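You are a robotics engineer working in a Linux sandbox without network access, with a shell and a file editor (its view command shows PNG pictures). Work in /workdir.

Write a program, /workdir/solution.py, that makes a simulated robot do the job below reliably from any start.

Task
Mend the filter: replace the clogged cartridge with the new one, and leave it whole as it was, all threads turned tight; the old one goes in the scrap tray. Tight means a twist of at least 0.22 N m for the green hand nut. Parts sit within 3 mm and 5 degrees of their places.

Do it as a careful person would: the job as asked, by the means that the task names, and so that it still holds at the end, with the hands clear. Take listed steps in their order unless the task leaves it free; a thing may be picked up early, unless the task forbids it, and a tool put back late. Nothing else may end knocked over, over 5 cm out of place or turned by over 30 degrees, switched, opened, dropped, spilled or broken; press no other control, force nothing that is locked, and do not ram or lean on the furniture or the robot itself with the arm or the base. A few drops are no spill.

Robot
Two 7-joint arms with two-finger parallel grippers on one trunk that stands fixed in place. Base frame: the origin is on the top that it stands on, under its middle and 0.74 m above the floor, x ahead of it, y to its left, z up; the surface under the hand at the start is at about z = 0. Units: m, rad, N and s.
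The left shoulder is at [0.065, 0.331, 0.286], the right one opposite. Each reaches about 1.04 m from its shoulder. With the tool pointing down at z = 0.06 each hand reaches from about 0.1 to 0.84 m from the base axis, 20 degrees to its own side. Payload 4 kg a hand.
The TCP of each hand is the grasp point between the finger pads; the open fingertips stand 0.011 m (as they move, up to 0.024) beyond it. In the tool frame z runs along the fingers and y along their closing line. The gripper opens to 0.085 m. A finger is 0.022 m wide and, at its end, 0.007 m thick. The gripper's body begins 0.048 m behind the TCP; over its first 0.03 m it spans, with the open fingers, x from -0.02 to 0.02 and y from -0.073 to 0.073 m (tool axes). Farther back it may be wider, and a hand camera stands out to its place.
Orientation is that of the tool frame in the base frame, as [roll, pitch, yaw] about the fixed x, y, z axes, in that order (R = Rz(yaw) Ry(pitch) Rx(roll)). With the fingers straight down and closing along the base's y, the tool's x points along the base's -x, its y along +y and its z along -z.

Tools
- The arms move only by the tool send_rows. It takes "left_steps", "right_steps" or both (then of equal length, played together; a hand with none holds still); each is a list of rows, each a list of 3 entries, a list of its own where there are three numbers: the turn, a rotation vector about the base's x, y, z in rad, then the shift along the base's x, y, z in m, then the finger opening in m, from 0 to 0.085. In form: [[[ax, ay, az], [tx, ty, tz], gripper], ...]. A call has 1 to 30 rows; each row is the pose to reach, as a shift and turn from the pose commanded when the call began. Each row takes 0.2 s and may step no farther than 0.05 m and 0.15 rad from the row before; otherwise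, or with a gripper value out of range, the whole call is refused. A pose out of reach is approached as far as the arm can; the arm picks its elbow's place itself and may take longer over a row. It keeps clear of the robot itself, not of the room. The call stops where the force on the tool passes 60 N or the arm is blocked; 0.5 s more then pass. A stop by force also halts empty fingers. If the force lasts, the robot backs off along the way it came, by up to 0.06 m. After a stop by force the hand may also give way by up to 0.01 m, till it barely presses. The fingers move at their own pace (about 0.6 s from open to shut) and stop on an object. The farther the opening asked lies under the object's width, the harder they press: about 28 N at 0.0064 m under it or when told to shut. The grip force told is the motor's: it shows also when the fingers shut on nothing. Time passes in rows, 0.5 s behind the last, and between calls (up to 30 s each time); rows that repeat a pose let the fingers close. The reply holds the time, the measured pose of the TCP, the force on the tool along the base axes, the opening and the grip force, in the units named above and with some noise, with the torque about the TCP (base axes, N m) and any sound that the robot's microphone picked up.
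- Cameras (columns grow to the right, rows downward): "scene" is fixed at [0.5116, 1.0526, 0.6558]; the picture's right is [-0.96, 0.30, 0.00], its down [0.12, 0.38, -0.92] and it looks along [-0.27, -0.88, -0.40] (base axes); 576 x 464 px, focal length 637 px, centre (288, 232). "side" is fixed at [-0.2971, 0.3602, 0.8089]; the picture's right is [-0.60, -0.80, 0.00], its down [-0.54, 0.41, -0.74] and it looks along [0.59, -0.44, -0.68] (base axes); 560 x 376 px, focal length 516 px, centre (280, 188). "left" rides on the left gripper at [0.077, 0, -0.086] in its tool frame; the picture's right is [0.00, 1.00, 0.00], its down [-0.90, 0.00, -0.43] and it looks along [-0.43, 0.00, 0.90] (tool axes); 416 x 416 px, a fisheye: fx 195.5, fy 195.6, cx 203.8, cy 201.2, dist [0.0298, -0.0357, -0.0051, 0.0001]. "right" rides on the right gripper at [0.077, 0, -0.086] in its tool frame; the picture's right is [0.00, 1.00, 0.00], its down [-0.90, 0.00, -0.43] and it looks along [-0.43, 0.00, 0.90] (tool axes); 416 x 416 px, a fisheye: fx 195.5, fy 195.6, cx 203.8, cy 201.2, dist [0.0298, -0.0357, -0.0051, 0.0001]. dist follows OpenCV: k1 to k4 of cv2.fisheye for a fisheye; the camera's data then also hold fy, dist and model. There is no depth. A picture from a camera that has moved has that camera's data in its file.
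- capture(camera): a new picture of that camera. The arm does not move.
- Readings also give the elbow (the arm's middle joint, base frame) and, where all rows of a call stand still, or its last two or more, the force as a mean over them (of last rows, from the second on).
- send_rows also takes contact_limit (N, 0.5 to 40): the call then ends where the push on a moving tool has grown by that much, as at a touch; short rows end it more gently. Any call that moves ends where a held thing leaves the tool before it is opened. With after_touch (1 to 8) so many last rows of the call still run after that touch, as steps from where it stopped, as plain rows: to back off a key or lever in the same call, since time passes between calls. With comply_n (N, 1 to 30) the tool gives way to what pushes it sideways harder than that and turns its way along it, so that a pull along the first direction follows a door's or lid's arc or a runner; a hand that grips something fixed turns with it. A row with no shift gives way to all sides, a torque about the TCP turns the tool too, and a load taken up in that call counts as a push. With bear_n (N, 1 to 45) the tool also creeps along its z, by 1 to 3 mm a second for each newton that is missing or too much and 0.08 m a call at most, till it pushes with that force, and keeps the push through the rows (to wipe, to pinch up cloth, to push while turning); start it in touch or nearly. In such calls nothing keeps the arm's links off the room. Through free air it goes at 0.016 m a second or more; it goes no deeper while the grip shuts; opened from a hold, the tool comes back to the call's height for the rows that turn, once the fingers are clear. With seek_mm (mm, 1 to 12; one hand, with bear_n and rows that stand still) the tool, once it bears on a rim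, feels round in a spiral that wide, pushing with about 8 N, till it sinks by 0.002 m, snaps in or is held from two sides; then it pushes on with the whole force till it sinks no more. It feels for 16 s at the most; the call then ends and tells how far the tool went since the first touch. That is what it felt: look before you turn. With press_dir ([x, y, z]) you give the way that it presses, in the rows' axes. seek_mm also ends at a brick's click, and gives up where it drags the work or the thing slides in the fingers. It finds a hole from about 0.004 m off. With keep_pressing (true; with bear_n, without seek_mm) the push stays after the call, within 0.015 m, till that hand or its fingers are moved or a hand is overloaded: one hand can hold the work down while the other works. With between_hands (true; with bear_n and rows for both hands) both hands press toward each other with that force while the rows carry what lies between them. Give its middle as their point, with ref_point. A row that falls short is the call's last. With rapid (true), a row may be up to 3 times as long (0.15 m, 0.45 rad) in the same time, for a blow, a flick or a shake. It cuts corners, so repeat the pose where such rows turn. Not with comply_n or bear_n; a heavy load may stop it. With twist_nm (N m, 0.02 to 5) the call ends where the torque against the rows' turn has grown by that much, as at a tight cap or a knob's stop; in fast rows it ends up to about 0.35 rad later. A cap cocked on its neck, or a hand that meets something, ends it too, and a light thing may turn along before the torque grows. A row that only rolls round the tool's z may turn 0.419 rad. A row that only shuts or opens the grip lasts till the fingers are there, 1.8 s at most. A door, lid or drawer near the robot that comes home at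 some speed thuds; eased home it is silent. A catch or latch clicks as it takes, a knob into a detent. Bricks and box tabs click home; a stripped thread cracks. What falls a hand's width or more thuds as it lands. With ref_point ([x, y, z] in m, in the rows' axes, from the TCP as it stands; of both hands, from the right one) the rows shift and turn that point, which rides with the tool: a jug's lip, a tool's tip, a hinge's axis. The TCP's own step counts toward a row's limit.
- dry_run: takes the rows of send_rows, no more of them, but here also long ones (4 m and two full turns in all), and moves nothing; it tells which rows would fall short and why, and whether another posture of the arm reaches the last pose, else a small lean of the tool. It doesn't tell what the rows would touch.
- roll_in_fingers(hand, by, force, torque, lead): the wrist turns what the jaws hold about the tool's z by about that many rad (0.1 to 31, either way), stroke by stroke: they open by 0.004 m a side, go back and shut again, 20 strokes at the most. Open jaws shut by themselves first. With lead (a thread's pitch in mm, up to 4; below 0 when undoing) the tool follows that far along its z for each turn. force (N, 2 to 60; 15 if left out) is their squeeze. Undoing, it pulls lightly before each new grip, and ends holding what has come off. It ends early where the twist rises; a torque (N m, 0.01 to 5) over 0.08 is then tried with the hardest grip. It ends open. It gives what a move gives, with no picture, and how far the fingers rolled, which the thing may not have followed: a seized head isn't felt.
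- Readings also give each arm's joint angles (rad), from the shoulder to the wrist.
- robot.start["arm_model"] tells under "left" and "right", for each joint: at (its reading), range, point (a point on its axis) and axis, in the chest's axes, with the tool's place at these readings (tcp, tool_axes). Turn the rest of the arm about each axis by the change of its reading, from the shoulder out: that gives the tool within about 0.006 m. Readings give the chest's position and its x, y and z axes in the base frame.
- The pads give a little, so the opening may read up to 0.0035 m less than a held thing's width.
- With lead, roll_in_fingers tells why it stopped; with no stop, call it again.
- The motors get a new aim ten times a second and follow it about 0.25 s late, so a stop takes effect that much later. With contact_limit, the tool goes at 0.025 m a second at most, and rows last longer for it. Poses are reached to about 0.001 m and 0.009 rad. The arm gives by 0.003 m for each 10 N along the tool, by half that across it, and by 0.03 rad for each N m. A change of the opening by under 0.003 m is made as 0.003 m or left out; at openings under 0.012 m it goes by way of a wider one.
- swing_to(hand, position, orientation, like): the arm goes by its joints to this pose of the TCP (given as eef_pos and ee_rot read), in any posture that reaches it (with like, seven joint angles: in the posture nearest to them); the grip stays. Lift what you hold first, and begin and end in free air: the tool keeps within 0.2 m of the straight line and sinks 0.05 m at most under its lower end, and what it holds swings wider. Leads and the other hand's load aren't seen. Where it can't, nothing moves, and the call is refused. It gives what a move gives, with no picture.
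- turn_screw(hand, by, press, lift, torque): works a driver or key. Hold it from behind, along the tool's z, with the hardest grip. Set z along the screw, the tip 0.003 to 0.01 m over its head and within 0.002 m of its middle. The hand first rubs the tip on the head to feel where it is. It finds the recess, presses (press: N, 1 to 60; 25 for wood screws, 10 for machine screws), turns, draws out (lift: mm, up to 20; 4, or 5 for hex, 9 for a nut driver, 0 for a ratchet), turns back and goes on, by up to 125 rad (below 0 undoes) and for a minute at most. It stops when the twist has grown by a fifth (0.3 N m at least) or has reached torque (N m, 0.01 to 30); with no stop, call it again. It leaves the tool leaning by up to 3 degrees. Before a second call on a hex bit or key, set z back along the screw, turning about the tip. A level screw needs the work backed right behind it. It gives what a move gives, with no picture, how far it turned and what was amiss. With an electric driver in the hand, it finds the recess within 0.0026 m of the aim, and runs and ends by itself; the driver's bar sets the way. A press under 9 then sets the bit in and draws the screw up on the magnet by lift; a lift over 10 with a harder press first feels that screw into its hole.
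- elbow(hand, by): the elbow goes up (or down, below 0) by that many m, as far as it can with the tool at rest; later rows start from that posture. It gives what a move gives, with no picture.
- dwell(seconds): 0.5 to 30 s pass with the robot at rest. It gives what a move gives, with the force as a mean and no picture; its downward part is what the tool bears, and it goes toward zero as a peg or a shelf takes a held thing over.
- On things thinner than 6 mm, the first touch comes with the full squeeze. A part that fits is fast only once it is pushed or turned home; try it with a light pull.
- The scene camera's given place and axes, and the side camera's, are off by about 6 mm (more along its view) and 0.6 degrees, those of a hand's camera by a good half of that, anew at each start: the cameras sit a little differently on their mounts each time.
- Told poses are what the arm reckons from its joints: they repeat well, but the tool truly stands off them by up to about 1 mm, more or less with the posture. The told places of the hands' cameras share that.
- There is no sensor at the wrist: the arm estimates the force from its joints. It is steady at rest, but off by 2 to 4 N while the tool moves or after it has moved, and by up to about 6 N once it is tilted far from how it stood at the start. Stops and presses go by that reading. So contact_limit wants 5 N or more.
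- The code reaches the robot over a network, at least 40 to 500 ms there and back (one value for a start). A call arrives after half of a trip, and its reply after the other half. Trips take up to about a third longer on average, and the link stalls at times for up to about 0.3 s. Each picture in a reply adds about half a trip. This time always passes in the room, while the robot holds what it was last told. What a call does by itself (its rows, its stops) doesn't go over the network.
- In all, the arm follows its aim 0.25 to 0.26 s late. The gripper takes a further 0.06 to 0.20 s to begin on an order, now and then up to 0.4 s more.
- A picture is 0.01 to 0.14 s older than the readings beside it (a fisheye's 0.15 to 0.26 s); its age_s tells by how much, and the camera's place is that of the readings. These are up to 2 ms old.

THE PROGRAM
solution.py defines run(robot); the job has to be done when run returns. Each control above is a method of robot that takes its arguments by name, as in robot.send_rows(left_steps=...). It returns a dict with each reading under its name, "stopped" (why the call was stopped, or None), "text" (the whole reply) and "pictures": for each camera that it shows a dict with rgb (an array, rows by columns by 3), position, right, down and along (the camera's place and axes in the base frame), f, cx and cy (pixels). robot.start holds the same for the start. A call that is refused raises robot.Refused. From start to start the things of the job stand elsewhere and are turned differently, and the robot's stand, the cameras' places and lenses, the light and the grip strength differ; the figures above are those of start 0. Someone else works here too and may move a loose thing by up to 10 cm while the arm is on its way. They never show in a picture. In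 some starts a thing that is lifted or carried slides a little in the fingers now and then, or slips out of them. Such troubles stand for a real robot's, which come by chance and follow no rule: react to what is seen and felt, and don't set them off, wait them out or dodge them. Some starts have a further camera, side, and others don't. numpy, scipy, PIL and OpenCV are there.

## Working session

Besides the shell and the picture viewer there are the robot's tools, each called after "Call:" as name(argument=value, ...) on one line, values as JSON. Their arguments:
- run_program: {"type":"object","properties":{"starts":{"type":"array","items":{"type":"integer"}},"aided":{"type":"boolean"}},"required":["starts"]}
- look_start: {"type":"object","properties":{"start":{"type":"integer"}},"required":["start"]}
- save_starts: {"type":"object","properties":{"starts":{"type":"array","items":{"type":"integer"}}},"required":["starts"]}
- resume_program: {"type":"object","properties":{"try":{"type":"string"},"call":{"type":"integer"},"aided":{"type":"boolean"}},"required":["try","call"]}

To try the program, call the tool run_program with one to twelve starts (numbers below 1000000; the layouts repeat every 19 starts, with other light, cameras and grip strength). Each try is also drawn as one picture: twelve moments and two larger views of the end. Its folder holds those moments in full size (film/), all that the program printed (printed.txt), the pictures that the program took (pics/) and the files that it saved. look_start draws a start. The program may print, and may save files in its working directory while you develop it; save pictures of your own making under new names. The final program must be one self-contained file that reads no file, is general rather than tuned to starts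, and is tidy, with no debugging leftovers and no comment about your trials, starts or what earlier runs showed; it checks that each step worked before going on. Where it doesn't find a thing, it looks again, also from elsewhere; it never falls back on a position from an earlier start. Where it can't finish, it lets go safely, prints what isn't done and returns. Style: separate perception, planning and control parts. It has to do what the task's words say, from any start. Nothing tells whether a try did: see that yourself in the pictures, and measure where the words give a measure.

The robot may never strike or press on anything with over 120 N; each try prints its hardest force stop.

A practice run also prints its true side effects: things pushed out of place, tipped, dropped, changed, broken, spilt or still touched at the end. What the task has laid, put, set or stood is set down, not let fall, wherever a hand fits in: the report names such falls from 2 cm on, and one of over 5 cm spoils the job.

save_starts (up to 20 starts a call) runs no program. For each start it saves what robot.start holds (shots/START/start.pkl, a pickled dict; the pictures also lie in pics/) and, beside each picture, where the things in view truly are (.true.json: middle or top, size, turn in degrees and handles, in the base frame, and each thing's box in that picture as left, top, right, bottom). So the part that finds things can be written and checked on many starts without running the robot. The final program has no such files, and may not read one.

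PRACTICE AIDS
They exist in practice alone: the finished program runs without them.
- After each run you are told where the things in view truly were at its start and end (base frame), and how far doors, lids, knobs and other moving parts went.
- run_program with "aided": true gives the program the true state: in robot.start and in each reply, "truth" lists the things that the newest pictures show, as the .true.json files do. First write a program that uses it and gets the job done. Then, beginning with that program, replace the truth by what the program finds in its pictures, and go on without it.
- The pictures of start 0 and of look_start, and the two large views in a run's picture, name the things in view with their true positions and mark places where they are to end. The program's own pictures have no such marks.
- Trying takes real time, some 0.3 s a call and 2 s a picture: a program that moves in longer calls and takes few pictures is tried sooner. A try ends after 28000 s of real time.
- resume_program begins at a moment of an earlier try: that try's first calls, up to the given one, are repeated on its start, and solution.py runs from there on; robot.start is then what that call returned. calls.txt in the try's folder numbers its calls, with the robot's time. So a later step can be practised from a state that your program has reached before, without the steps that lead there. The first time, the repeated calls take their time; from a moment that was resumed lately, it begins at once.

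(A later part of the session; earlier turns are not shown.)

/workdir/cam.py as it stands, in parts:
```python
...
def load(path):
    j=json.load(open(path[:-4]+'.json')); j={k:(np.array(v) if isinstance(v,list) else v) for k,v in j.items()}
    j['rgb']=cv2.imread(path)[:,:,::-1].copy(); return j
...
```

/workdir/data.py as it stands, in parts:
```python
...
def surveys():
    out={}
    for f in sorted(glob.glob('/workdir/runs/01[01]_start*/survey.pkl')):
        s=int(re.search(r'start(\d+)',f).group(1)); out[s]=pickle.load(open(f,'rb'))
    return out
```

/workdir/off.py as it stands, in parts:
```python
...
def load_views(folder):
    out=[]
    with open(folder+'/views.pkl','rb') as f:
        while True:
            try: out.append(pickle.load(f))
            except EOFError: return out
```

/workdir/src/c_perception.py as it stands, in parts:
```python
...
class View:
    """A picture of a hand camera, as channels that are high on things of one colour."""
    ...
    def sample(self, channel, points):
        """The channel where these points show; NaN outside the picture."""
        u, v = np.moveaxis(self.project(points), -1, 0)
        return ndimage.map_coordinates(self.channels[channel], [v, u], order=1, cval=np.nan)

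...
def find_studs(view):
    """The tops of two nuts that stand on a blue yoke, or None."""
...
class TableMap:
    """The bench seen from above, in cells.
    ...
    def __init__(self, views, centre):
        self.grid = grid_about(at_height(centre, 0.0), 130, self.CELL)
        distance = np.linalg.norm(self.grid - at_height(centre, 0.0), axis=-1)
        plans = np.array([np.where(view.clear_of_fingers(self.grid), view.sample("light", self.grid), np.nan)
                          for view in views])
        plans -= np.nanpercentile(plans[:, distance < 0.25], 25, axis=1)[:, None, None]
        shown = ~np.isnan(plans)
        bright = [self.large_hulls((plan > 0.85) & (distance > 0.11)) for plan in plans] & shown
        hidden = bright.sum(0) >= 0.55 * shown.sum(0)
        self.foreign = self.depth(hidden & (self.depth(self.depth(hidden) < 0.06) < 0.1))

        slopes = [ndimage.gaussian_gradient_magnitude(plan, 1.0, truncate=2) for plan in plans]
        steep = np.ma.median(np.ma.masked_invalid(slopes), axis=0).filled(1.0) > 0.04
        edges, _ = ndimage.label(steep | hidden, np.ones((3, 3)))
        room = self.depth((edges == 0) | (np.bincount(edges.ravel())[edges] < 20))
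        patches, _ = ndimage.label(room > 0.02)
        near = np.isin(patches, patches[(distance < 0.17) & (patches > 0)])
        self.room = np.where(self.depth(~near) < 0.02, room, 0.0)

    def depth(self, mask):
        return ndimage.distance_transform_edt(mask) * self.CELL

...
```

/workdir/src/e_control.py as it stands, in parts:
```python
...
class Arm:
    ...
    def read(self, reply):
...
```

```bash
cd /workdir && cat src/f_job.py; cat build.py dbg.py
```

```text
# ---------------------------------------------------------------------------------------------
# The job
# ---------------------------------------------------------------------------------------------

FIRST_LOOKS = [(0.26, 0.0), (0.26, 0.15), (0.26, -0.15), (0.4, 0.0), (0.18, 0.0), (0.4, 0.2), (0.4, -0.2)]
LOBE = math.pi / 3         # of a nut
STROKE = 4 * LOBE
MOST_STROKES = 16
TIGHT = 0.34               # N m, well over the 0.22 that is asked
SPIRAL = [np.zeros(3)] * 2 + [radius * level(2 * math.pi * index / count)
                              for radius, count in ((0.0018, 6), (0.0036, 10)) for index in range(count)]


class Mender:
    """One arm works at a time, while the other is parked."""

    def __init__(self, robot):
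        self.arms = {side: Arm(robot, side) for side in SIDES}
        self.arm = self.main = self.bench = None
        unknown = np.zeros(3)
        self.nuts = [Part(f"{which} nut", NUT, "green", unknown, stud=index)
                     for index, which in enumerate(("right", "left"))]
        self.yoke = Part("yoke", YOKE, "blue", unknown)
        self.bell = Part("bell", BELL, "light", unknown)
        self.old = Part("clogged cartridge", CARTRIDGE, "brown", unknown)
        self.new = Part("new cartridge", CARTRIDGE, "light", unknown, lost=True)

    def steps(self):
        return [("look at the bench", self.survey, None),
                *[(f"take off the {part.name}", self.take_off, part) for part in (*self.nuts, self.yoke, self.bell)],
                ("scrap the clogged cartridge", self.scrap, self.old),
                *[(f"fit the {part.name}", self.fit, part) for part in (self.new, self.bell, self.yoke)],
                *[(f"screw on the {nut.name}", self.screw_on, nut) for nut in self.nuts],
                *[(f"check that the {nut.name} is tight", self.retighten, nut) for nut in self.nuts],
                ("check that the clogged cartridge is in the tray", self.check_scrap, self.old)]

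    def persist(self, step, part):
        """Do a step; after a mishap, free the hand and begin it again."""
        for attempts_left in reversed(range(6)):
            try:
                return step(part) if part else step()
            except Trouble as trouble:
                print(f"Trouble: {trouble}.")
                log("TROUBLE", trouble)  # dbg
                self.free_hand()
                if not attempts_left:
                    raise

    def free_hand(self):
        """Set down whatever is held, open the fingers, and rise."""
        arm = self.arm
        with suppress(Trouble):
            if arm and arm.hold:
                self.put_aside()
        with suppress(Trouble):
            if arm and arm.hold:
                arm.feel(arm.pose.at(0.02))
                arm.hold.part.lose(arm.position)
                arm.hold = None
            if arm:
                arm.fingers(min(WIDEST, arm.gap + 0.025))
                arm.move(arm.pose.at(max(arm.position[2], CARRY_HEIGHT + 0.03)))

    def withdraw(self):
        with suppress(Trouble):
            if self.arm:
                self.arm.swing(PARKED)

    # ----- getting about

    def use(self, side):
        arm = self.arms[side]
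        if arm is not self.arm:
            for other in self.arms.values():
                if other is not arm:
                    other.swing(PARKED)
            self.arm = None
            arm.swing(READY)
            self.arm = arm
        return arm

    def go(self, options, what, standoff=lambda pose: pose, opening=None):
        """Go to the standoff of the cheapest option that an arm reaches, and give that option."""
        options = sorted((option for option in options if option.cost < math.inf), key=lambda option: option.cost)
        for side in dict.fromkeys(option.side for option in options):
            arm = self.use(side)
            for option in [option for option in options if option.side == side][:40]:
                way = self.bench.route(arm.pose, standoff(option.pose), opening or arm.opening, arm.hold)
                if arm.reaches([*way, option.pose]):
                    log("  go", what, side, "cost %.2f" % option.cost, pose_text(option.pose), len(way))  # dbg
                    arm.move(way[0])
                    arm.mind_elbow()
                    arm.opening = opening or arm.opening
                    arm.move(*way[1:], settle=2)
                    return option
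        raise Unreachable(f"no hand gets to {what}")

    def look_at(self, point, height):
        sides = [self.arm.side] if self.arm.hold else SIDES
        options = [replace(option, cost=option.cost + 2 * (side != self.arm.side))
                   for side in sides for option in self.bench.lookouts(side, point, height)]
        self.go(options, "a lookout", opening=None if self.arm.hold else WIDEST)
        return self.arm.look()

    # ----- finding things

    def survey(self):
        """Find the filter with each hand's camera and calibrate that on it; then map the bench."""
        studs, views = {}, []
        for side in ("right", "left"):
            studs[side], high = self.study_filter(self.use(side))
            views += high
        centre = studs["left"].mean(0)
        tray = find_tray(views, centre, 0.35)
        self.bench = Bench(studs, TableMap(views, centre), tray or Tray(centre, 0.0))
        self.bench.parts = [*self.nuts, self.yoke, self.bell, self.old, self.new]
        for part in self.bench.parts[:-1]:
            part.become(self.bench.seat(part, self.arm.side))
        if not tray:
            self.locate_tray()
        self.main = max(SIDES, key=lambda side: apart(shoulder(side), self.bench.tray.centre))
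        self.new.lose(centre)
        for guess in guesses(views, self.new, centre, 0.35)[:1]:
            self.new.become(guess)
        if self.new.lost:
            self.search(self.new)
        log("survey", studs, self.bench.tray, self.main, self.new.centre)  # dbg

    @staticmethod
    def study_filter(arm):
        """Gives the studs' tops, and views of the bench from high up."""
        def view(point, height, yaw, offset=CAMERA_OFFSET):
            goal = Pose.of(arm.side, at_height(point, height) + offset * level(yaw), yaw)
            if not (within_reach(arm.side, goal) and arm.reaches([goal])):
                return []
            arm.move(goal, settle=2)
            return [arm.look()]

        arm.opening, sign = WIDEST, SIDES[arm.side]
        for point in FIRST_LOOKS:
            high = view(point, 0.36, math.pi)
            studs = find_studs(high[0]) if high else None
            if studs is None:
                continue
            centre = studs.mean(0)
            neutral = neutral_yaw(arm.side, centre)
            high += view(centre + [0.06, -0.2 * sign, 0], 0.36, math.pi)
            arm.move(Pose(at_height(centre, 0.36), neutral + 2.2 * sign))
            close = [seen for turn in (2.2, 0.75, -0.75, -2.2)
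                     for seen in view(centre, 0.225, neutral + turn * sign, 0.03)]
            high += view(centre, 0.34, neutral - 2.0 * sign, 0.03)
            calibration = calibrate([high[0], *close, high[-1]], studs)
            if calibration:
                arm.mount, studs = calibration
                for seen in high:
                    seen.set_mount(arm.mount)
                return studs, high
        raise Trouble("the filter is not to be seen")

    def places_to_look(self, near):
        ahead = level(0.0)
        yield near
        for distance in (0.09, 0.2):
            for turn in (0.0, 2.1, -2.1, 1.05, -1.05, math.pi):
                point = near + distance * level(turn)
                if point @ ahead > 0.05:
                    yield point

    def locate_tray(self):
        for point in self.places_to_look(self.bench.tray.centre):
            with suppress(Unreachable):
                tray = find_tray([self.look_at(point, 0.33)], point, 0.2)
                if tray:
                    self.bench.tray = tray
                    return
        raise Trouble("the scrap tray is not to be seen")

    def search(self, part):
        """Look for a lost part from above, first where it was last, then round about."""
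        views, tried = [], []
        for point in self.places_to_look(part.centre):
            with suppress(Unreachable):
                views.append(self.look_at(point, 0.3))
                for guess in guesses(views[-2:], part, point, 0.25)[:3]:
                    twins = [other for other in self.bench.parts
                             if other is not part and other.shape is part.shape and not other.lost]
                    if any(apart(guess.centre, known.centre) < 0.02 for known in twins + tried):
                        continue
                    tried.append(guess)
                    seen = measure(self.look_at(guess.centre, CARRY_HEIGHT + 0.02), guess)
                    if seen:
                        log("  found", part_text(seen))  # dbg
                        return part.become(seen)
        raise Trouble(f"the {part.name} is not to be seen")

    def sight(self, part):
        """Look whether the part is about where it is thought to be, and note where exactly."""
        seen = measure(self.arm.look(), part)
        log("  sight", part_text(part), "->", seen and part_text(seen))  # dbg
        if seen:
            part.become(seen)
        else:
            part.lose(part.centre)
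        return seen is not None

    def on_filter(self, part):
        seat = self.bench.seat(part, self.arm.side)
        return not part.lost and apart(part.centre, seat.centre) < 0.008 and part.foot > seat.foot - 0.005

    # ----- taking and putting

    def approach(self, part):
        """Hover over the part until it is seen to be under the hand; gives the pose to grasp it in."""
        for _ in range(4):
            if part.lost:
                self.search(part)
            option = self.go(self.bench.grasps(part, self.main), f"the {part.name}",
                             lambda pose: hover_over(part, pose), opening_for(part))
            expected = replace(part)
            if self.sight(part) and apart(part.centre, expected.centre) < 0.006:
                turn = part.heading - expected.heading if part.shape.length else 0.0
                return grasp_of(option.side, part, option.pose.yaw + turn, option.pose.lean)
        raise Trouble(f"the {part.name} is not where it was seen")

    def grip(self, part, grasp, squeeze=0.01):
        arm = self.arm
        arm.move(grasp, settle=1)
        arm.fingers(part.shape.width - squeeze)
        if not arm.holds(part):
            part.lose(part.centre)
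            raise Trouble(f"the fingers did not close on the {part.name}")

    def close_on(self, part):
        grasp = self.approach(part)
        if self.arm.feel(grasp, 0.005, 8.0):
            part.lose(part.centre)
            raise Trouble(f"the fingers met something on their way to the {part.name}")
        self.grip(part, grasp)

    def pick(self, part):
        """Take the part as it rests, and free it from the filter if it is on it."""
        self.close_on(part)
        arm, fitted = self.arm, self.on_filter(part)
        if fitted and part.shape is NUT:
            self.unscrew(part)
        else:
            seen = measure(arm.look(), part)
            log("  in hand", part_text(part), "->", seen and part_text(seen))  # dbg
            part.become(seen or part)
            arm.hold = Hold.of(part, arm.pose)
        if fitted and arm.feel(arm.pose.shifted(UP * (part.shape.entry + 0.005 - part.foot)), 0.005, 15.0):
            arm.hold = None
            part.lose(part.centre)
            raise Trouble(f"the {part.name} sticks")

    def pick_upright(self, part):
        """Take the part upright and straight from above; stand it on a better spot first if need be."""
        for _ in range(4):
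            self.pick(part)
            if part.pitch == UPRIGHT and abs(self.arm.hold.lean) < 0.1:
                return
            self.put_aside()
        raise Trouble(f"the {part.name} cannot be taken upright")

    def lower(self, pose):
        """Feel down to a pose in which the held part should rest; gives how far short it stopped."""
        self.arm.feel(pose.shifted(-0.004 * UP))
        log("  lower short %.1f" % ((self.arm.position[2] - pose.position[2]) * 1000), self.arm.stopped)  # dbg
        return self.arm.position[2] - pose.position[2]

    def set_down(self, option):
        """Set the held part down from above; False, still holding it, if something is in the way."""
        near = option.pose.shifted(0.024 * UP)
        if self.arm.feel(near, 0.005):
            return False
        self.lower(option.pose)
        self.let_go(option.rest)
        return True

    def let_go(self, rest):
        """Open the fingers, rise, and see that the part stays as it should."""
        arm, part = self.arm, self.arm.hold.part
        arm.hold = None
        part.become(rest)
        arm.fingers(opening_for(part))
        arm.move(hover_over(part, arm.pose), settle=2)
        self.sight(part)

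    def put_aside(self):
        arm, taken = self.arm, []
        for _ in range(3):
            option = self.go(self.bench.spots(arm.hold, arm.side, taken), "a free spot",
                             lambda pose: pose.shifted(0.13 * UP))
            if self.set_down(option):
                return
            taken.append(option.rest.centre)
        raise Trouble(f"there is no spot for the {arm.hold.part.name}")

    def insert(self, part, foot):
        """Lower the held part into its seat until its foot is at this height. Where it lands on a
        rim, try again a little to each side. Gives the part as it then rests."""
        arm = self.arm
        seat = self.bench.seat(part, arm.side)
        yaws = [seat.heading, seat.heading + math.pi] if part.shape.length else self.bench.yaws()
        option = self.go(self.bench.puts(arm.hold, arm.side, at_height(seat.centre, foot), yaws),
                         "the filter", lambda pose: pose.shifted(UP * (CARRY_HEIGHT - foot)))
        arm.feel(option.pose.shifted(UP * (part.shape.entry - foot + 0.002)), 0.005)
        for offset in SPIRAL:
            pose = option.pose.shifted(offset)
            above = arm.position[2] + 0.003
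            arm.move(arm.pose.at(above), pose.at(above), settle=1)
            if self.lower(pose) < 0.002:
                return option.rest
            seen = measure(arm.look(), option.rest)
            log("  seated?", part_text(option.rest), "->", seen and part_text(seen))  # dbg
            if seen and apart(seen.centre, seat.centre) < 0.002:
                return option.rest
        raise Trouble(f"the {part.name} does not go into its seat")

    # ----- turning nuts

    def regrip(self, nut, lobes, foot, squeeze):
        """Open, turn by so many of the nut's lobes, and grip it again with its foot at this height."""
        arm = self.arm
        nut.become(nut.resting(at_height(self.bench.seat(nut, arm.side).centre, foot)))
        arm.fingers(opening_for(nut))
        arm.roll(lobes * LOBE)
        self.grip(nut, grasp_of(arm.side, nut, arm.pose.yaw, 0.0), squeeze)

    def unscrew(self, nut):
        """Turn the gripped nut stroke by stroke until it follows a light pull."""
        arm = self.arm
        end = neutral_yaw(arm.side, nut.centre) + STROKE / 2
        for _ in range(MOST_STROKES):
            hold, turn = Hold.of(nut, arm.pose), end - arm.pose.yaw
            arm.roll(turn)
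            height = arm.position[2]
            arm.move(arm.pose.shifted(0.004 * UP), settle=2)
            foot = min(nut.foot + THREAD_PITCH * turn / (2 * math.pi), NUT.seat + THREAD_LENGTH)
            log("  undo rise %.1f gap %.1f" % ((arm.position[2] - height) * 1000, arm.gap * 1000))  # dbg
            if arm.position[2] > height + 0.0018 and arm.holds(nut):
                nut.become(nut.resting(at_height(nut.centre, foot)))
                arm.hold = hold
                return
            self.regrip(nut, -round(STROKE / LOBE), foot, 0.01)
        raise Trouble(f"the {nut.name} does not come off")

    def tighten(self, nut):
        """Turn the gripped nut down stroke by stroke, slowly near its seat, until it bears the twist."""
        arm = self.arm
        neutral = neutral_yaw(arm.side, nut.centre)
        for _ in range(MOST_STROKES):
            begin = arm.pose.yaw
            rate = 0.41 if nut.foot > NUT.seat + 0.002 else 0.13
            arm.roll(min(neutral - STROKE / 2 - begin, -0.1), rate, twist_nm=TIGHT + 0.05)
            log("  do up", pose_text(arm.pose), "twist %.2f gap %.1f" % (arm.twist, arm.gap * 1000), arm.stopped)  # dbg
            if (arm.stopped or arm.gap > NUT.width + 0.001) and self.bears_twist():
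                return
            foot = max(nut.foot - THREAD_PITCH * (begin - arm.pose.yaw) / (2 * math.pi), NUT.seat)
            self.regrip(nut, round((neutral + STROKE / 2 - arm.pose.yaw - 0.3) / LOBE), foot, 0.0055)
        raise Trouble(f"the {nut.name} does not get tight")

    def bears_twist(self):
        arm = self.arm
        for _ in range(5):
            arm.roll(-0.04, rest=3)
            log("    nudge twist %.3f gap %.1f" % (arm.twist, arm.gap * 1000))  # dbg
            if arm.twist > TIGHT:
                return True
        return False

    def leave_nut(self, nut):
        """Let go of the tightened nut and see that it is down on the yoke."""
        arm = self.arm
        seat = self.bench.seat(nut, arm.side)
        nut.become(seat)
        arm.fingers(opening_for(nut))
        arm.move(hover_over(nut, arm.pose), settle=2)
        if not self.sight(nut) or apart(nut.centre, seat.centre) > 0.0016:
            raise Trouble(f"the {nut.name} is not seen down on the yoke")

    # ----- the steps

    def take_off(self, part):
        self.pick(part)
        self.put_aside()

    def scrap(self, part):
        self.pick_upright(part)
        arm, bench = self.arm, self.bench
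        for _ in range(3):
            aim = at_height(bench.tray.centre, TRAY_FLOOR)
            option = self.go(bench.puts(arm.hold, arm.side, aim, bench.yaws()), "the tray",
                             lambda pose: pose.shifted(0.13 * UP))
            tray = find_tray([arm.look()], aim, 0.03)
            log("  tray", bench.tray, tray)  # dbg
            if not tray:
                self.locate_tray()
            elif tray.holds(aim, 0.04) and self.set_down(option):
                return
            else:
                bench.tray = tray
        raise Trouble(f"the {part.name} cannot be set into the tray")

    def check_scrap(self, part):
        self.locate_tray()
        if part.lost or not self.sight(part):
            self.search(part)
        if not self.bench.tray.holds(part.centre, 0.01):
            self.scrap(part)

    def fit(self, part):
        self.pick_upright(part)
        self.let_go(self.insert(part, part.shape.seat))

    def screw_on(self, nut):
        self.pick_upright(nut)
        nut.become(self.insert(nut, NUT.seat + THREAD_LENGTH))
        self.arm.hold = None
        self.tighten(nut)
        self.leave_nut(nut)

    def retighten(self, nut):
        self.close_on(nut)
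        self.tighten(nut)
        self.leave_nut(nut)


def run(robot):
    mender = Mender(robot)
    steps = mender.steps()
    for index, (what, step, part) in enumerate(steps):
        log("STEP", what)  # dbg
        try:
            mender.persist(step, part)
        except Trouble:
            print("Not done: " + "; ".join(what for what, _, _ in steps[index:]) + ".")
            break
    else:
        print("The filter is mended.")
    mender.withdraw()
import sys,glob,re
mode=sys.argv[1] if len(sys.argv)>1 else 'debug'
files=sorted(glob.glob('/workdir/src/*.py')); parts=[open(f).read().strip('\n') for f in files]
if mode=='final':
    text='\n\n\n'.join(parts)+'\n'
    text=''.join(l for l in text.splitlines(True) if not l.rstrip().endswith('# dbg'))
    assert 'log(' not in text.replace('np.log(','') and 'dbg' not in text
else:
    parts.insert(1,open('/workdir/dbg.py').read())
    parts.append('_look=Arm.look\nArm.look=lambda self: note_view(self,_look(self))')
    parts+= [open(f).read() for f in sys.argv[2:]]
    text='\n\n\n'.join(parts)+'\n'
compile(text,'solution.py','exec')
open('/workdir/solution.py','w').write(text); print(mode,len(text.splitlines()),'lines')
import pickle as _pickle, time as _time
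_LOG = open('log.txt', 'w', buffering=1); _T0 = _time.time(); _STATE = {'clock': 0, 'truth': {}, 'n': 0, 'reply': None}
np.set_printoptions(precision=4, suppress=True, linewidth=200)
def log(*a): print('%6.1f' % _STATE['clock'], *a, file=_LOG)
def pose_text(p): return '%s yaw %.0f lean %.0f' % ((p.position * 1000).round(1), math.degrees(p.yaw), math.degrees(p.lean))
def part_text(p): return '%s %s h %.1f p %.0f' % (p.name, (p.centre * 1000).round(1), math.degrees(p.heading), math.degrees(p.pitch))
def note_reply(arm, reply):
    _STATE['clock'] = reply.get('clock', 0); _STATE['reply'] = reply
    k = arm.side; text = reply.get('text', '')
    i = text.lower().find('sound'); snd = text[i:i + 90].replace('\n', ' ') if i >= 0 else ''
    print('%6.1f' % _STATE['clock'], '        .', k, pose_text(arm.pose), 'gap %.1f' % (arm.gap * 1000), 'gf', reply.get(k + '_gripper_force'), 'F', reply.get(k + '_ft_force'), 'tw %.3f' % arm.twist,
          'elb', arm.elbow.round(2), 'q7', reply[k + '_joint angles'][6], arm.stopped or '', snd, file=_LOG)
    for t in reply.get('truth', []) or []:
        if 'centre' not in t or t['name'] in ('filter leaflet',): continue
        row = (t['name'], tuple(t['centre']), t.get('tilt'), round(t.get('yaw', 0) / 3))
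        if row not in _STATE['truth']:
            _STATE['truth'][row] = 1; print('%6.1f' % _STATE['clock'], '        T', t['name'], t['centre'], 'yaw', t.get('yaw'), 'tilt', t.get('tilt'), file=_LOG)
def note_view(arm, view):
    _STATE['n'] += 1; log('        pic', _STATE['n'])
    with open('views.pkl', 'ab') as f: _pickle.dump(dict(n=_STATE['n'], side=arm.side, picture=view.picture, mount=arm.mount, position=arm.position, axes=arm.axes, gap=arm.gap, truth=_STATE['reply'].get('truth'), clock=_STATE['clock']), f)
    return view
```

View /workdir/start0/pics/000_scene.png

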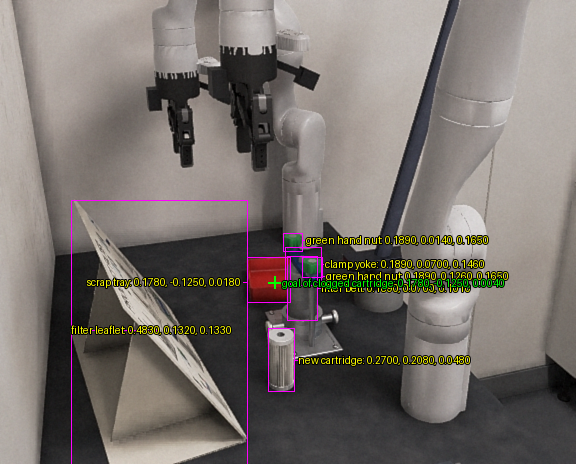

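```bash
cd /workdir && cat off.py sv.py t5.py t4.py data.py lg.sh; ls runs; ls runs/012_start38
```

```text
import glob,pickle,re,time,os
exec(''.join(open(f).read()+'\n' for f in sorted(glob.glob('/workdir/src/*.py'))))
VERB=[False]
def log(*a):
    if VERB[0]: print(*a)
np.set_printoptions(precision=4, suppress=True, linewidth=200)
def pose_text(p): return '%s yaw %.0f lean %.0f' % ((p.position * 1000).round(), math.degrees(p.yaw), math.degrees(p.lean))
def part_text(p): return '%s %s h %.1f p %.0f' % (p.name, (p.centre * 1000).round(1), math.degrees(p.heading), math.degrees(p.pitch))
def load_views(folder):
    out=[]
    with open(folder+'/views.pkl','rb') as f:
        while True:
            try: out.append(pickle.load(f))
            except EOFError: return out
# sv.py folder cols size n1 n2 ...   (show saved views by number)
from off import *
import sys
R={r['n']:r for r in load_views('runs/'+sys.argv[1])}; cols=int(sys.argv[2]); h=int(sys.argv[3]); ims=[]
for n in sys.argv[4:]:
    im=cv2.resize(R[int(n)]['picture']['rgb'][...,::-1],(h,h),interpolation=cv2.INTER_CUBIC); cv2.putText(im,n,(4,16),0,0.6,(0,255,255),1); ims.append(im)
while len(ims)%cols: ims.append(ims[0]*0)
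cv2.imwrite('v/a.png',np.vstack([np.hstack(ims[i:i+cols]) for i in range(0,len(ims),cols)]))
from off import *
import sys
ims=[]
for d in sys.argv[1:]:
    R=load_views('runs/'+d); mounts={r['side']:r['mount'] for r in R if np.any(r['mount'])}
    W=[View(R[i]['picture'],mounts.get(R[i]['side'],np.zeros(6))) for i in (0,1,6,7,8,13)]
    F=find_studs(W[0]).mean(0); M=TableMap(W,F); grid=M.grid
    plans=np.array([np.where(v.clear_of_fingers(grid),v.sample('light',grid),np.nan) for v in W])
    G=np.array([ndimage.gaussian_gradient_magnitude(p,1.0,truncate=2) for p in plans])
    g=np.ma.median(np.ma.masked_invalid(G),axis=0).filled(-1)
    lut=np.array([[0,0,0],[60,60,60],[200,0,0],[0,160,0],[0,200,200],[0,100,255],[255,255,255]],np.uint8)
    im=lut[np.digitize(g,[-0.5,0.02,0.03,0.04,0.06,0.09])]
    b=np.stack([np.clip((np.nan_to_num(plans[0],nan=3)-3.3)*100,0,255)]*3,-1).astype(np.uint8); b[M.room>0.02,1]+=50
    for x in (im,b):
        x=cv2.resize(x[::-1,::-1][40:200,10:250],None,fx=2,fy=2,interpolation=cv2.INTER_NEAREST); cv2.putText(x,d,(4,16),0,0.6,(255,255,255),2); ims.append(x)
    ims.append(cv2.resize(R[0]['picture']['rgb'][...,::-1],(320,320)))
cv2.imwrite('v/a.png',np.vstack([np.hstack(ims[i:i+3]) for i in range(0,len(ims),3)]))
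from off import *
from data import surveys
C=pickle.load(open('cal2.pkl','rb')); ims=[]
for s,(logs,t) in surveys().items():
    V=[View(p,C[s][k][0]) for k,p,_,_ in logs]; studs={k:C[s][k][1] for k in SIDES}; F=studs['left'].mean(0)
    W=[V[i] for i in (0,1,6,7,8,13)]; t0=time.time()
    tray=find_tray(W,F,0.35); B=Bench(studs,TableMap(W,F),tray); main=max(SIDES,key=lambda k:apart(shoulder(k),tray.centre))
    z=np.zeros(3); nuts=[Part('nut',NUT,'green',z,stud=i) for i in (0,1)]; P=nuts+[Part('yoke',YOKE,'blue',z),Part('bell',BELL,'light',z),Part('old',CARTRIDGE,'brown',z)]
    for p in P: p.become(B.seat(p,main))
    new=Part('new',CARTRIDGE,'light',z); new.become(guesses(W,new,F,0.35)[0]); B.parts=P+[new]
    out=[s,main[0]]
    best=lambda o:min(o,key=lambda x:x.cost)
    for p in P:
        g=best(B.grasps(p,main)); h=Hold.of(p,g.pose)
        o=best(B.spots(h,g.side,[]) if p.name!='old' else B.puts(h,g.side,at_height(tray.centre,TRAY_FLOOR),B.yaws()))
        r=B.route(g.pose,o.pose,0.05,h)
        p.become(o.rest); out.append('%s %s%.1f/%.1f z%.2f%s'%(p.name[0],g.side[0],g.cost,o.cost,r[0].position[2],'D' if len(r)>3 else ''))
    for p in [new,P[3],P[2]]+nuts:
        g=best(B.grasps(p,main)); out.append('%s %s%.1f l%.1f'%(p.name[0],g.side[0],g.cost,g.pose.lean)); p.lost=True
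    if s in (27,30,33,36,46): print(*out,'t%.1f'%(time.time()-t0),sep='|')
    for p in B.parts: p.lost=False
    M=B.table; b=np.nan_to_num(V[0].sample('light',M.grid),nan=3)
    im=np.stack([np.clip((b-3.3)*60,0,255)]*3,-1).astype(np.uint8); im[M.room>0.02,1]+=40
    im=cv2.resize(im,None,fx=2,fy=2)
    for x,y,r,top in B.obstacles():
        q=((np.array([x,y])-M.grid[0,0,:2])/M.CELL*2).round().astype(int); cv2.circle(im,(int(q[1]),int(q[0])),int(r/M.CELL*2),(255-int(min(top,.28)*900),100,int(min(top,.28)*900)),1)
    im=np.ascontiguousarray(im[::-1,::-1][130:370,70:450]); cv2.putText(im,str(s),(4,16),0,0.6,(255,255,255),2); ims.append(im)
cv2.imwrite('v/a.png',np.vstack([np.hstack(ims[i:i+5]) for i in range(0,20,5)]))
import pickle,glob,re
def surveys():
    out={}
    for f in sorted(glob.glob('/workdir/runs/01[01]_start*/survey.pkl')):
        s=int(re.search(r'start(\d+)',f).group(1)); out[s]=pickle.load(open(f,'rb'))
    return out
#!/bin/bash
# lg.sh folder [from] [to] [all]
awk -v a=${2:-0} -v b=${3:-99999} '$1>=a && $1<=b' runs/$1/log.txt | if [ -z "$4" ]; then grep -v -E '  \. (left|right)|  pic |  match |  fit |undo rise|do up|    T '; else cat; fi | sed -E "s/stopped in row ([0-9]+) \((left|right) hand\): the force on the tool changed.*/TOUCH/; s/np.float64//g; s/array//g" | cut -c1-${W:-190}
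002_start0
003_start0
004_start0
005_start0
006_start0
007_start0
008_start0
009_start0
010_start19
010_start20
010_start21
010_start22
010_start23
010_start24
010_start25
010_start26
010_start27
010_start28
010_start29
010_start30
011_start31
011_start32
011_start33
011_start34
011_start35
011_start36
011_start37
011_start46
012_start38
012_start49
012_start52
012_start65
calls.txt
film
film.png
log.txt
pics
printed.txt
solution.py
views.pkl
```

```bash
cd /workdir && python t5.py 012_start65 012_start52 012_start38 012_start49
```

```text
(no output)
```

View /workdir/v/a.png

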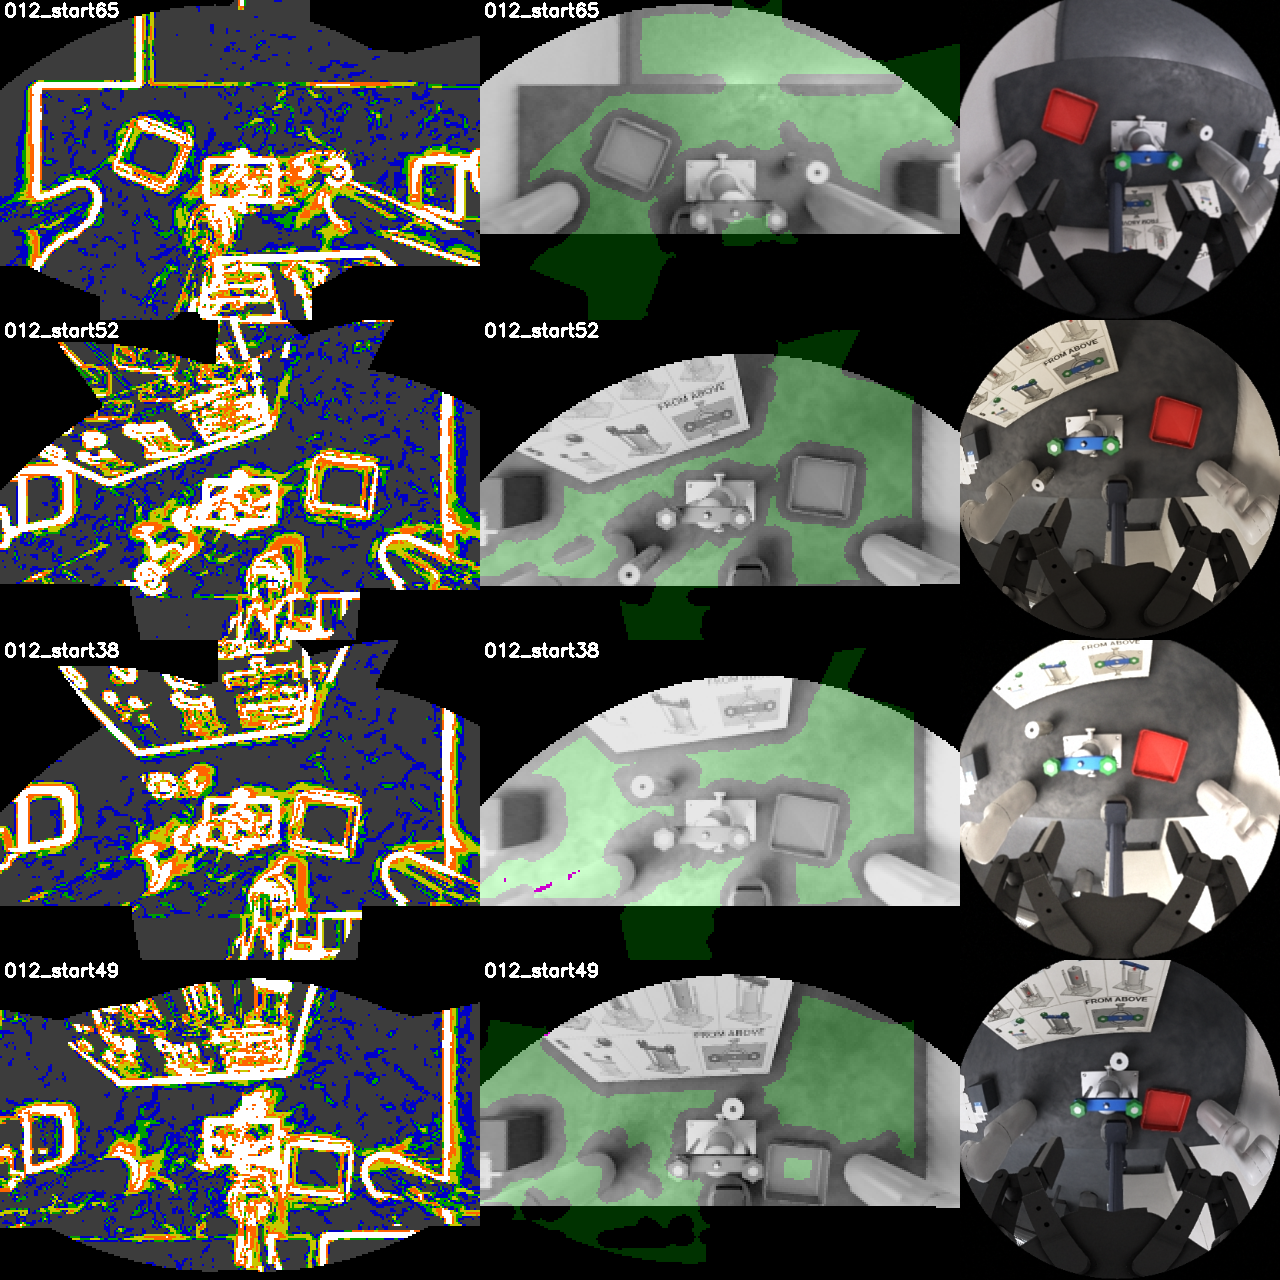

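```bash
cd /workdir && python - <<'E'
import re
p='src/c_perception.py'; s=open(p).read()
old=s[s.index("        slopes = [ndimage.gaussian_gradient_magnitude"):s.index("        edges, _ = ndimage.label(steep")]
new='''        ahead, aside = (self.slope(plans, order) for order in ((1, 0), (0, 1)))
        crosswise = (ahead > 0.02) & (ahead > 3 * aside)
        brinks = ndimage.uniform_filter1d(crosswise.astype(float), round(0.5 / self.CELL), axis=1) > 0.4
        steep = (np.hypot(ahead, aside) > 0.04) | brinks
'''
s=s.replace(old,new)
s=s.replace('''    def depth(self, mask):''','''    @staticmethod
    def slope(plans, order):
        slopes = [abs(ndimage.gaussian_filter(plan, 1.0, order, truncate=2)) for plan in plans]
        return np.ma.median(np.ma.masked_invalid(slopes), axis=0).filled(1.0)

    def depth(self, mask):''')
open(p,'w').write(s)
E
cat > t6.py <<'E'
from off import *
from data import surveys
C=pickle.load(open('cal2.pkl','rb')); ims=[]; S=[]
for s,(logs,t) in surveys().items():
    V=[View(p,C[s][k][0]) for k,p,_,_ in logs]; S.append((s,[V[i] for i in (0,1,6,7,8,13)],C[s]['left'][1].mean(0)))
for d in sorted(glob.glob('runs/012*')):
    R=load_views(d); mounts={r['side']:r['mount'] for r in R if np.any(r['mount'])}
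    W=[View(R[i]['picture'],mounts.get(R[i]['side'],np.zeros(6))) for i in (0,1,6,7,8,13)]
    S.append((d[-2:],W,find_studs(W[0]).mean(0)))
for s,W,F in S:
    M=TableMap(W,F); b=np.nan_to_num(W[0].sample('light',M.grid),nan=3)
    im=np.stack([np.clip((b-3.3)*60,0,200)]*3,-1).astype(np.uint8); im[M.room>0.02,1]+=55
    im=np.ascontiguousarray(im[::-1,::-1][40:200,20:240]); im=cv2.resize(im,None,fx=1.4,fy=1.4); cv2.putText(im,str(s),(4,16),0,0.6,(255,255,255),2); ims.append(im)
cv2.imwrite('v/a.png',np.vstack([np.hstack(ims[i:i+4]) for i in range(0,24,4)]))
E
python t6.py
```

```text
(no output)
```

View /workdir/v/a.png

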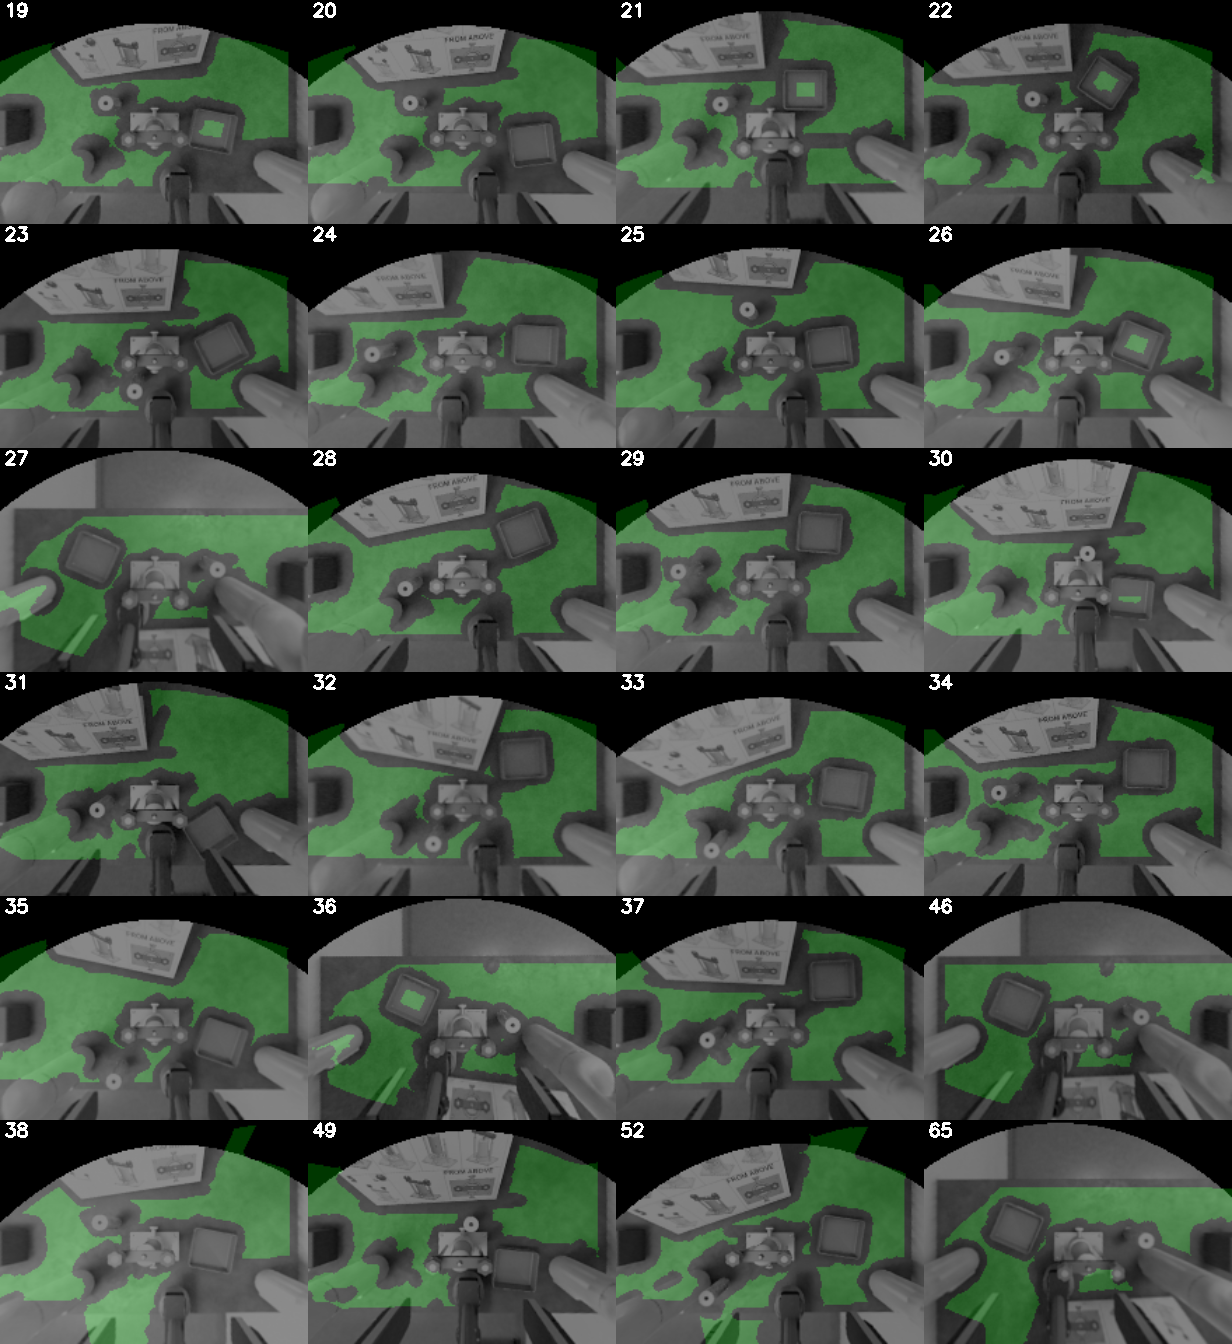

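```bash
cd /workdir && grep -n "STEP\|TROUBLE" runs/012_start49/log.txt | cut -c1-150 | head -40; grep -n "STEP\|TROUBLE" runs/012_start65/log.txt | cut -c1-150 | head -40; cat exp6.py | head -60
```

```text
8:   0.0 STEP look at the bench
97:  80.3 STEP take off the right nut
210: 247.7 STEP take off the left nut
321: 417.4 STEP take off the yoke
357: 451.6 STEP take off the bell
396: 490.3 STEP scrap the clogged cartridge
436: 526.0 STEP fit the new cartridge
472: 560.2 STEP fit the bell
508: 595.0 STEP fit the yoke
540: 622.6 STEP screw on the right nut
653: 764.3 TROUBLE the left arm refused a move: the rows must be a list of 1 to 30 entries
748: 910.1 TROUBLE the right nut slipped out of the fingers
878:1019.9 TROUBLE the right nut is not to be seen
991:1121.0 TROUBLE the right nut is not to be seen
1116:1234.7 TROUBLE the right nut is not to be seen
1241:1345.4 TROUBLE the right nut is not to be seen
9:   0.0 STEP look at the bench
94:  70.4 STEP take off the right nut
210: 233.0 STEP take off the left nut
323: 388.8 STEP take off the yoke
357: 419.0 STEP take off the bell
396: 454.1 STEP scrap the clogged cartridge
436: 485.8 STEP fit the new cartridge
476: 526.3 STEP fit the bell
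514: 566.3 STEP fit the yoke
567: 650.9 TROUBLE the yoke is not to be seen
622: 743.5 TROUBLE the yoke is not to be seen
689: 847.3 TROUBLE the yoke is not to be seen
744: 931.3 TROUBLE the yoke is not to be seen
799:1022.7 TROUBLE the yoke is not to be seen
854:1113.8 TROUBLE the yoke is not to be seen
def probe(h,xy,ztop,zend,offs,tag):
    for o in offs:
        p=np.array(xy)+np.array(o)/1000
        h.go([*p,ztop],say=False)
        h.go([*p,zend],step=0.005,contact_limit=6,say=False)
        print(tag,o,'z',h.mp[2],'dxy',((h.mp[:2]-xy)*1000).round(1),h.f,bool(h.last['stopped']),h.last['clock'],tr(h.last,'nut')[:1])
        if o is not offs[-1]: h.go([*h.p[:2],ztop],say=False,step=0.02)
def run(robot):
    L=H(robot,'left'); L.g=0.025; L.R=D(-92)
    cap=lambda c='left': robot.capture(camera=c)
    N=np.array([0.189,0.126])
    L.go([*N,0.21]); cap()
    probe(L,N,0.205,0.18,[(6,0),(4,0),(0,3),(2,0),(0,-1),(0,0)],'nut')
    L.R=D(-92)
    z=L.mp[2]
    for i in range(3):
        L.go([*N,z-0.0015],say=False)
        roll(L,-5.236/3,twist_nm=0.3); print(tr(L.last,'nut')[:1])
        L.go([*N,L.mp[2]+0.003],hold=2); z=min(z,L.mp[2])
    for i in range(10):
        z=L.mp[2]
        L.go([*N,z-0.0005],say=False)
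        roll(L,5.236,g=0.045,pre=1)
        r=roll(L,-5.236,g=0.025,pre=1,twist_nm=0.25); print(tr(L.last,'nut')[:1])
        if r['stopped']: break
    cap()
    L.go(hold=3); print(tr(L.last,'nut')[:1])
    roll(L,0.1); L.go(hold=3); print(tr(L.last,'nut')[:1])
    for i in range(8):
        roll(L,-0.04,say=False); L.go(hold=3); print(tr(L.last,'nut')[:1])
        if abs(L.t[2])>0.7: break
    L.go(g=0.045,hold=3); print(tr(L.last,'nut')[:1])
```

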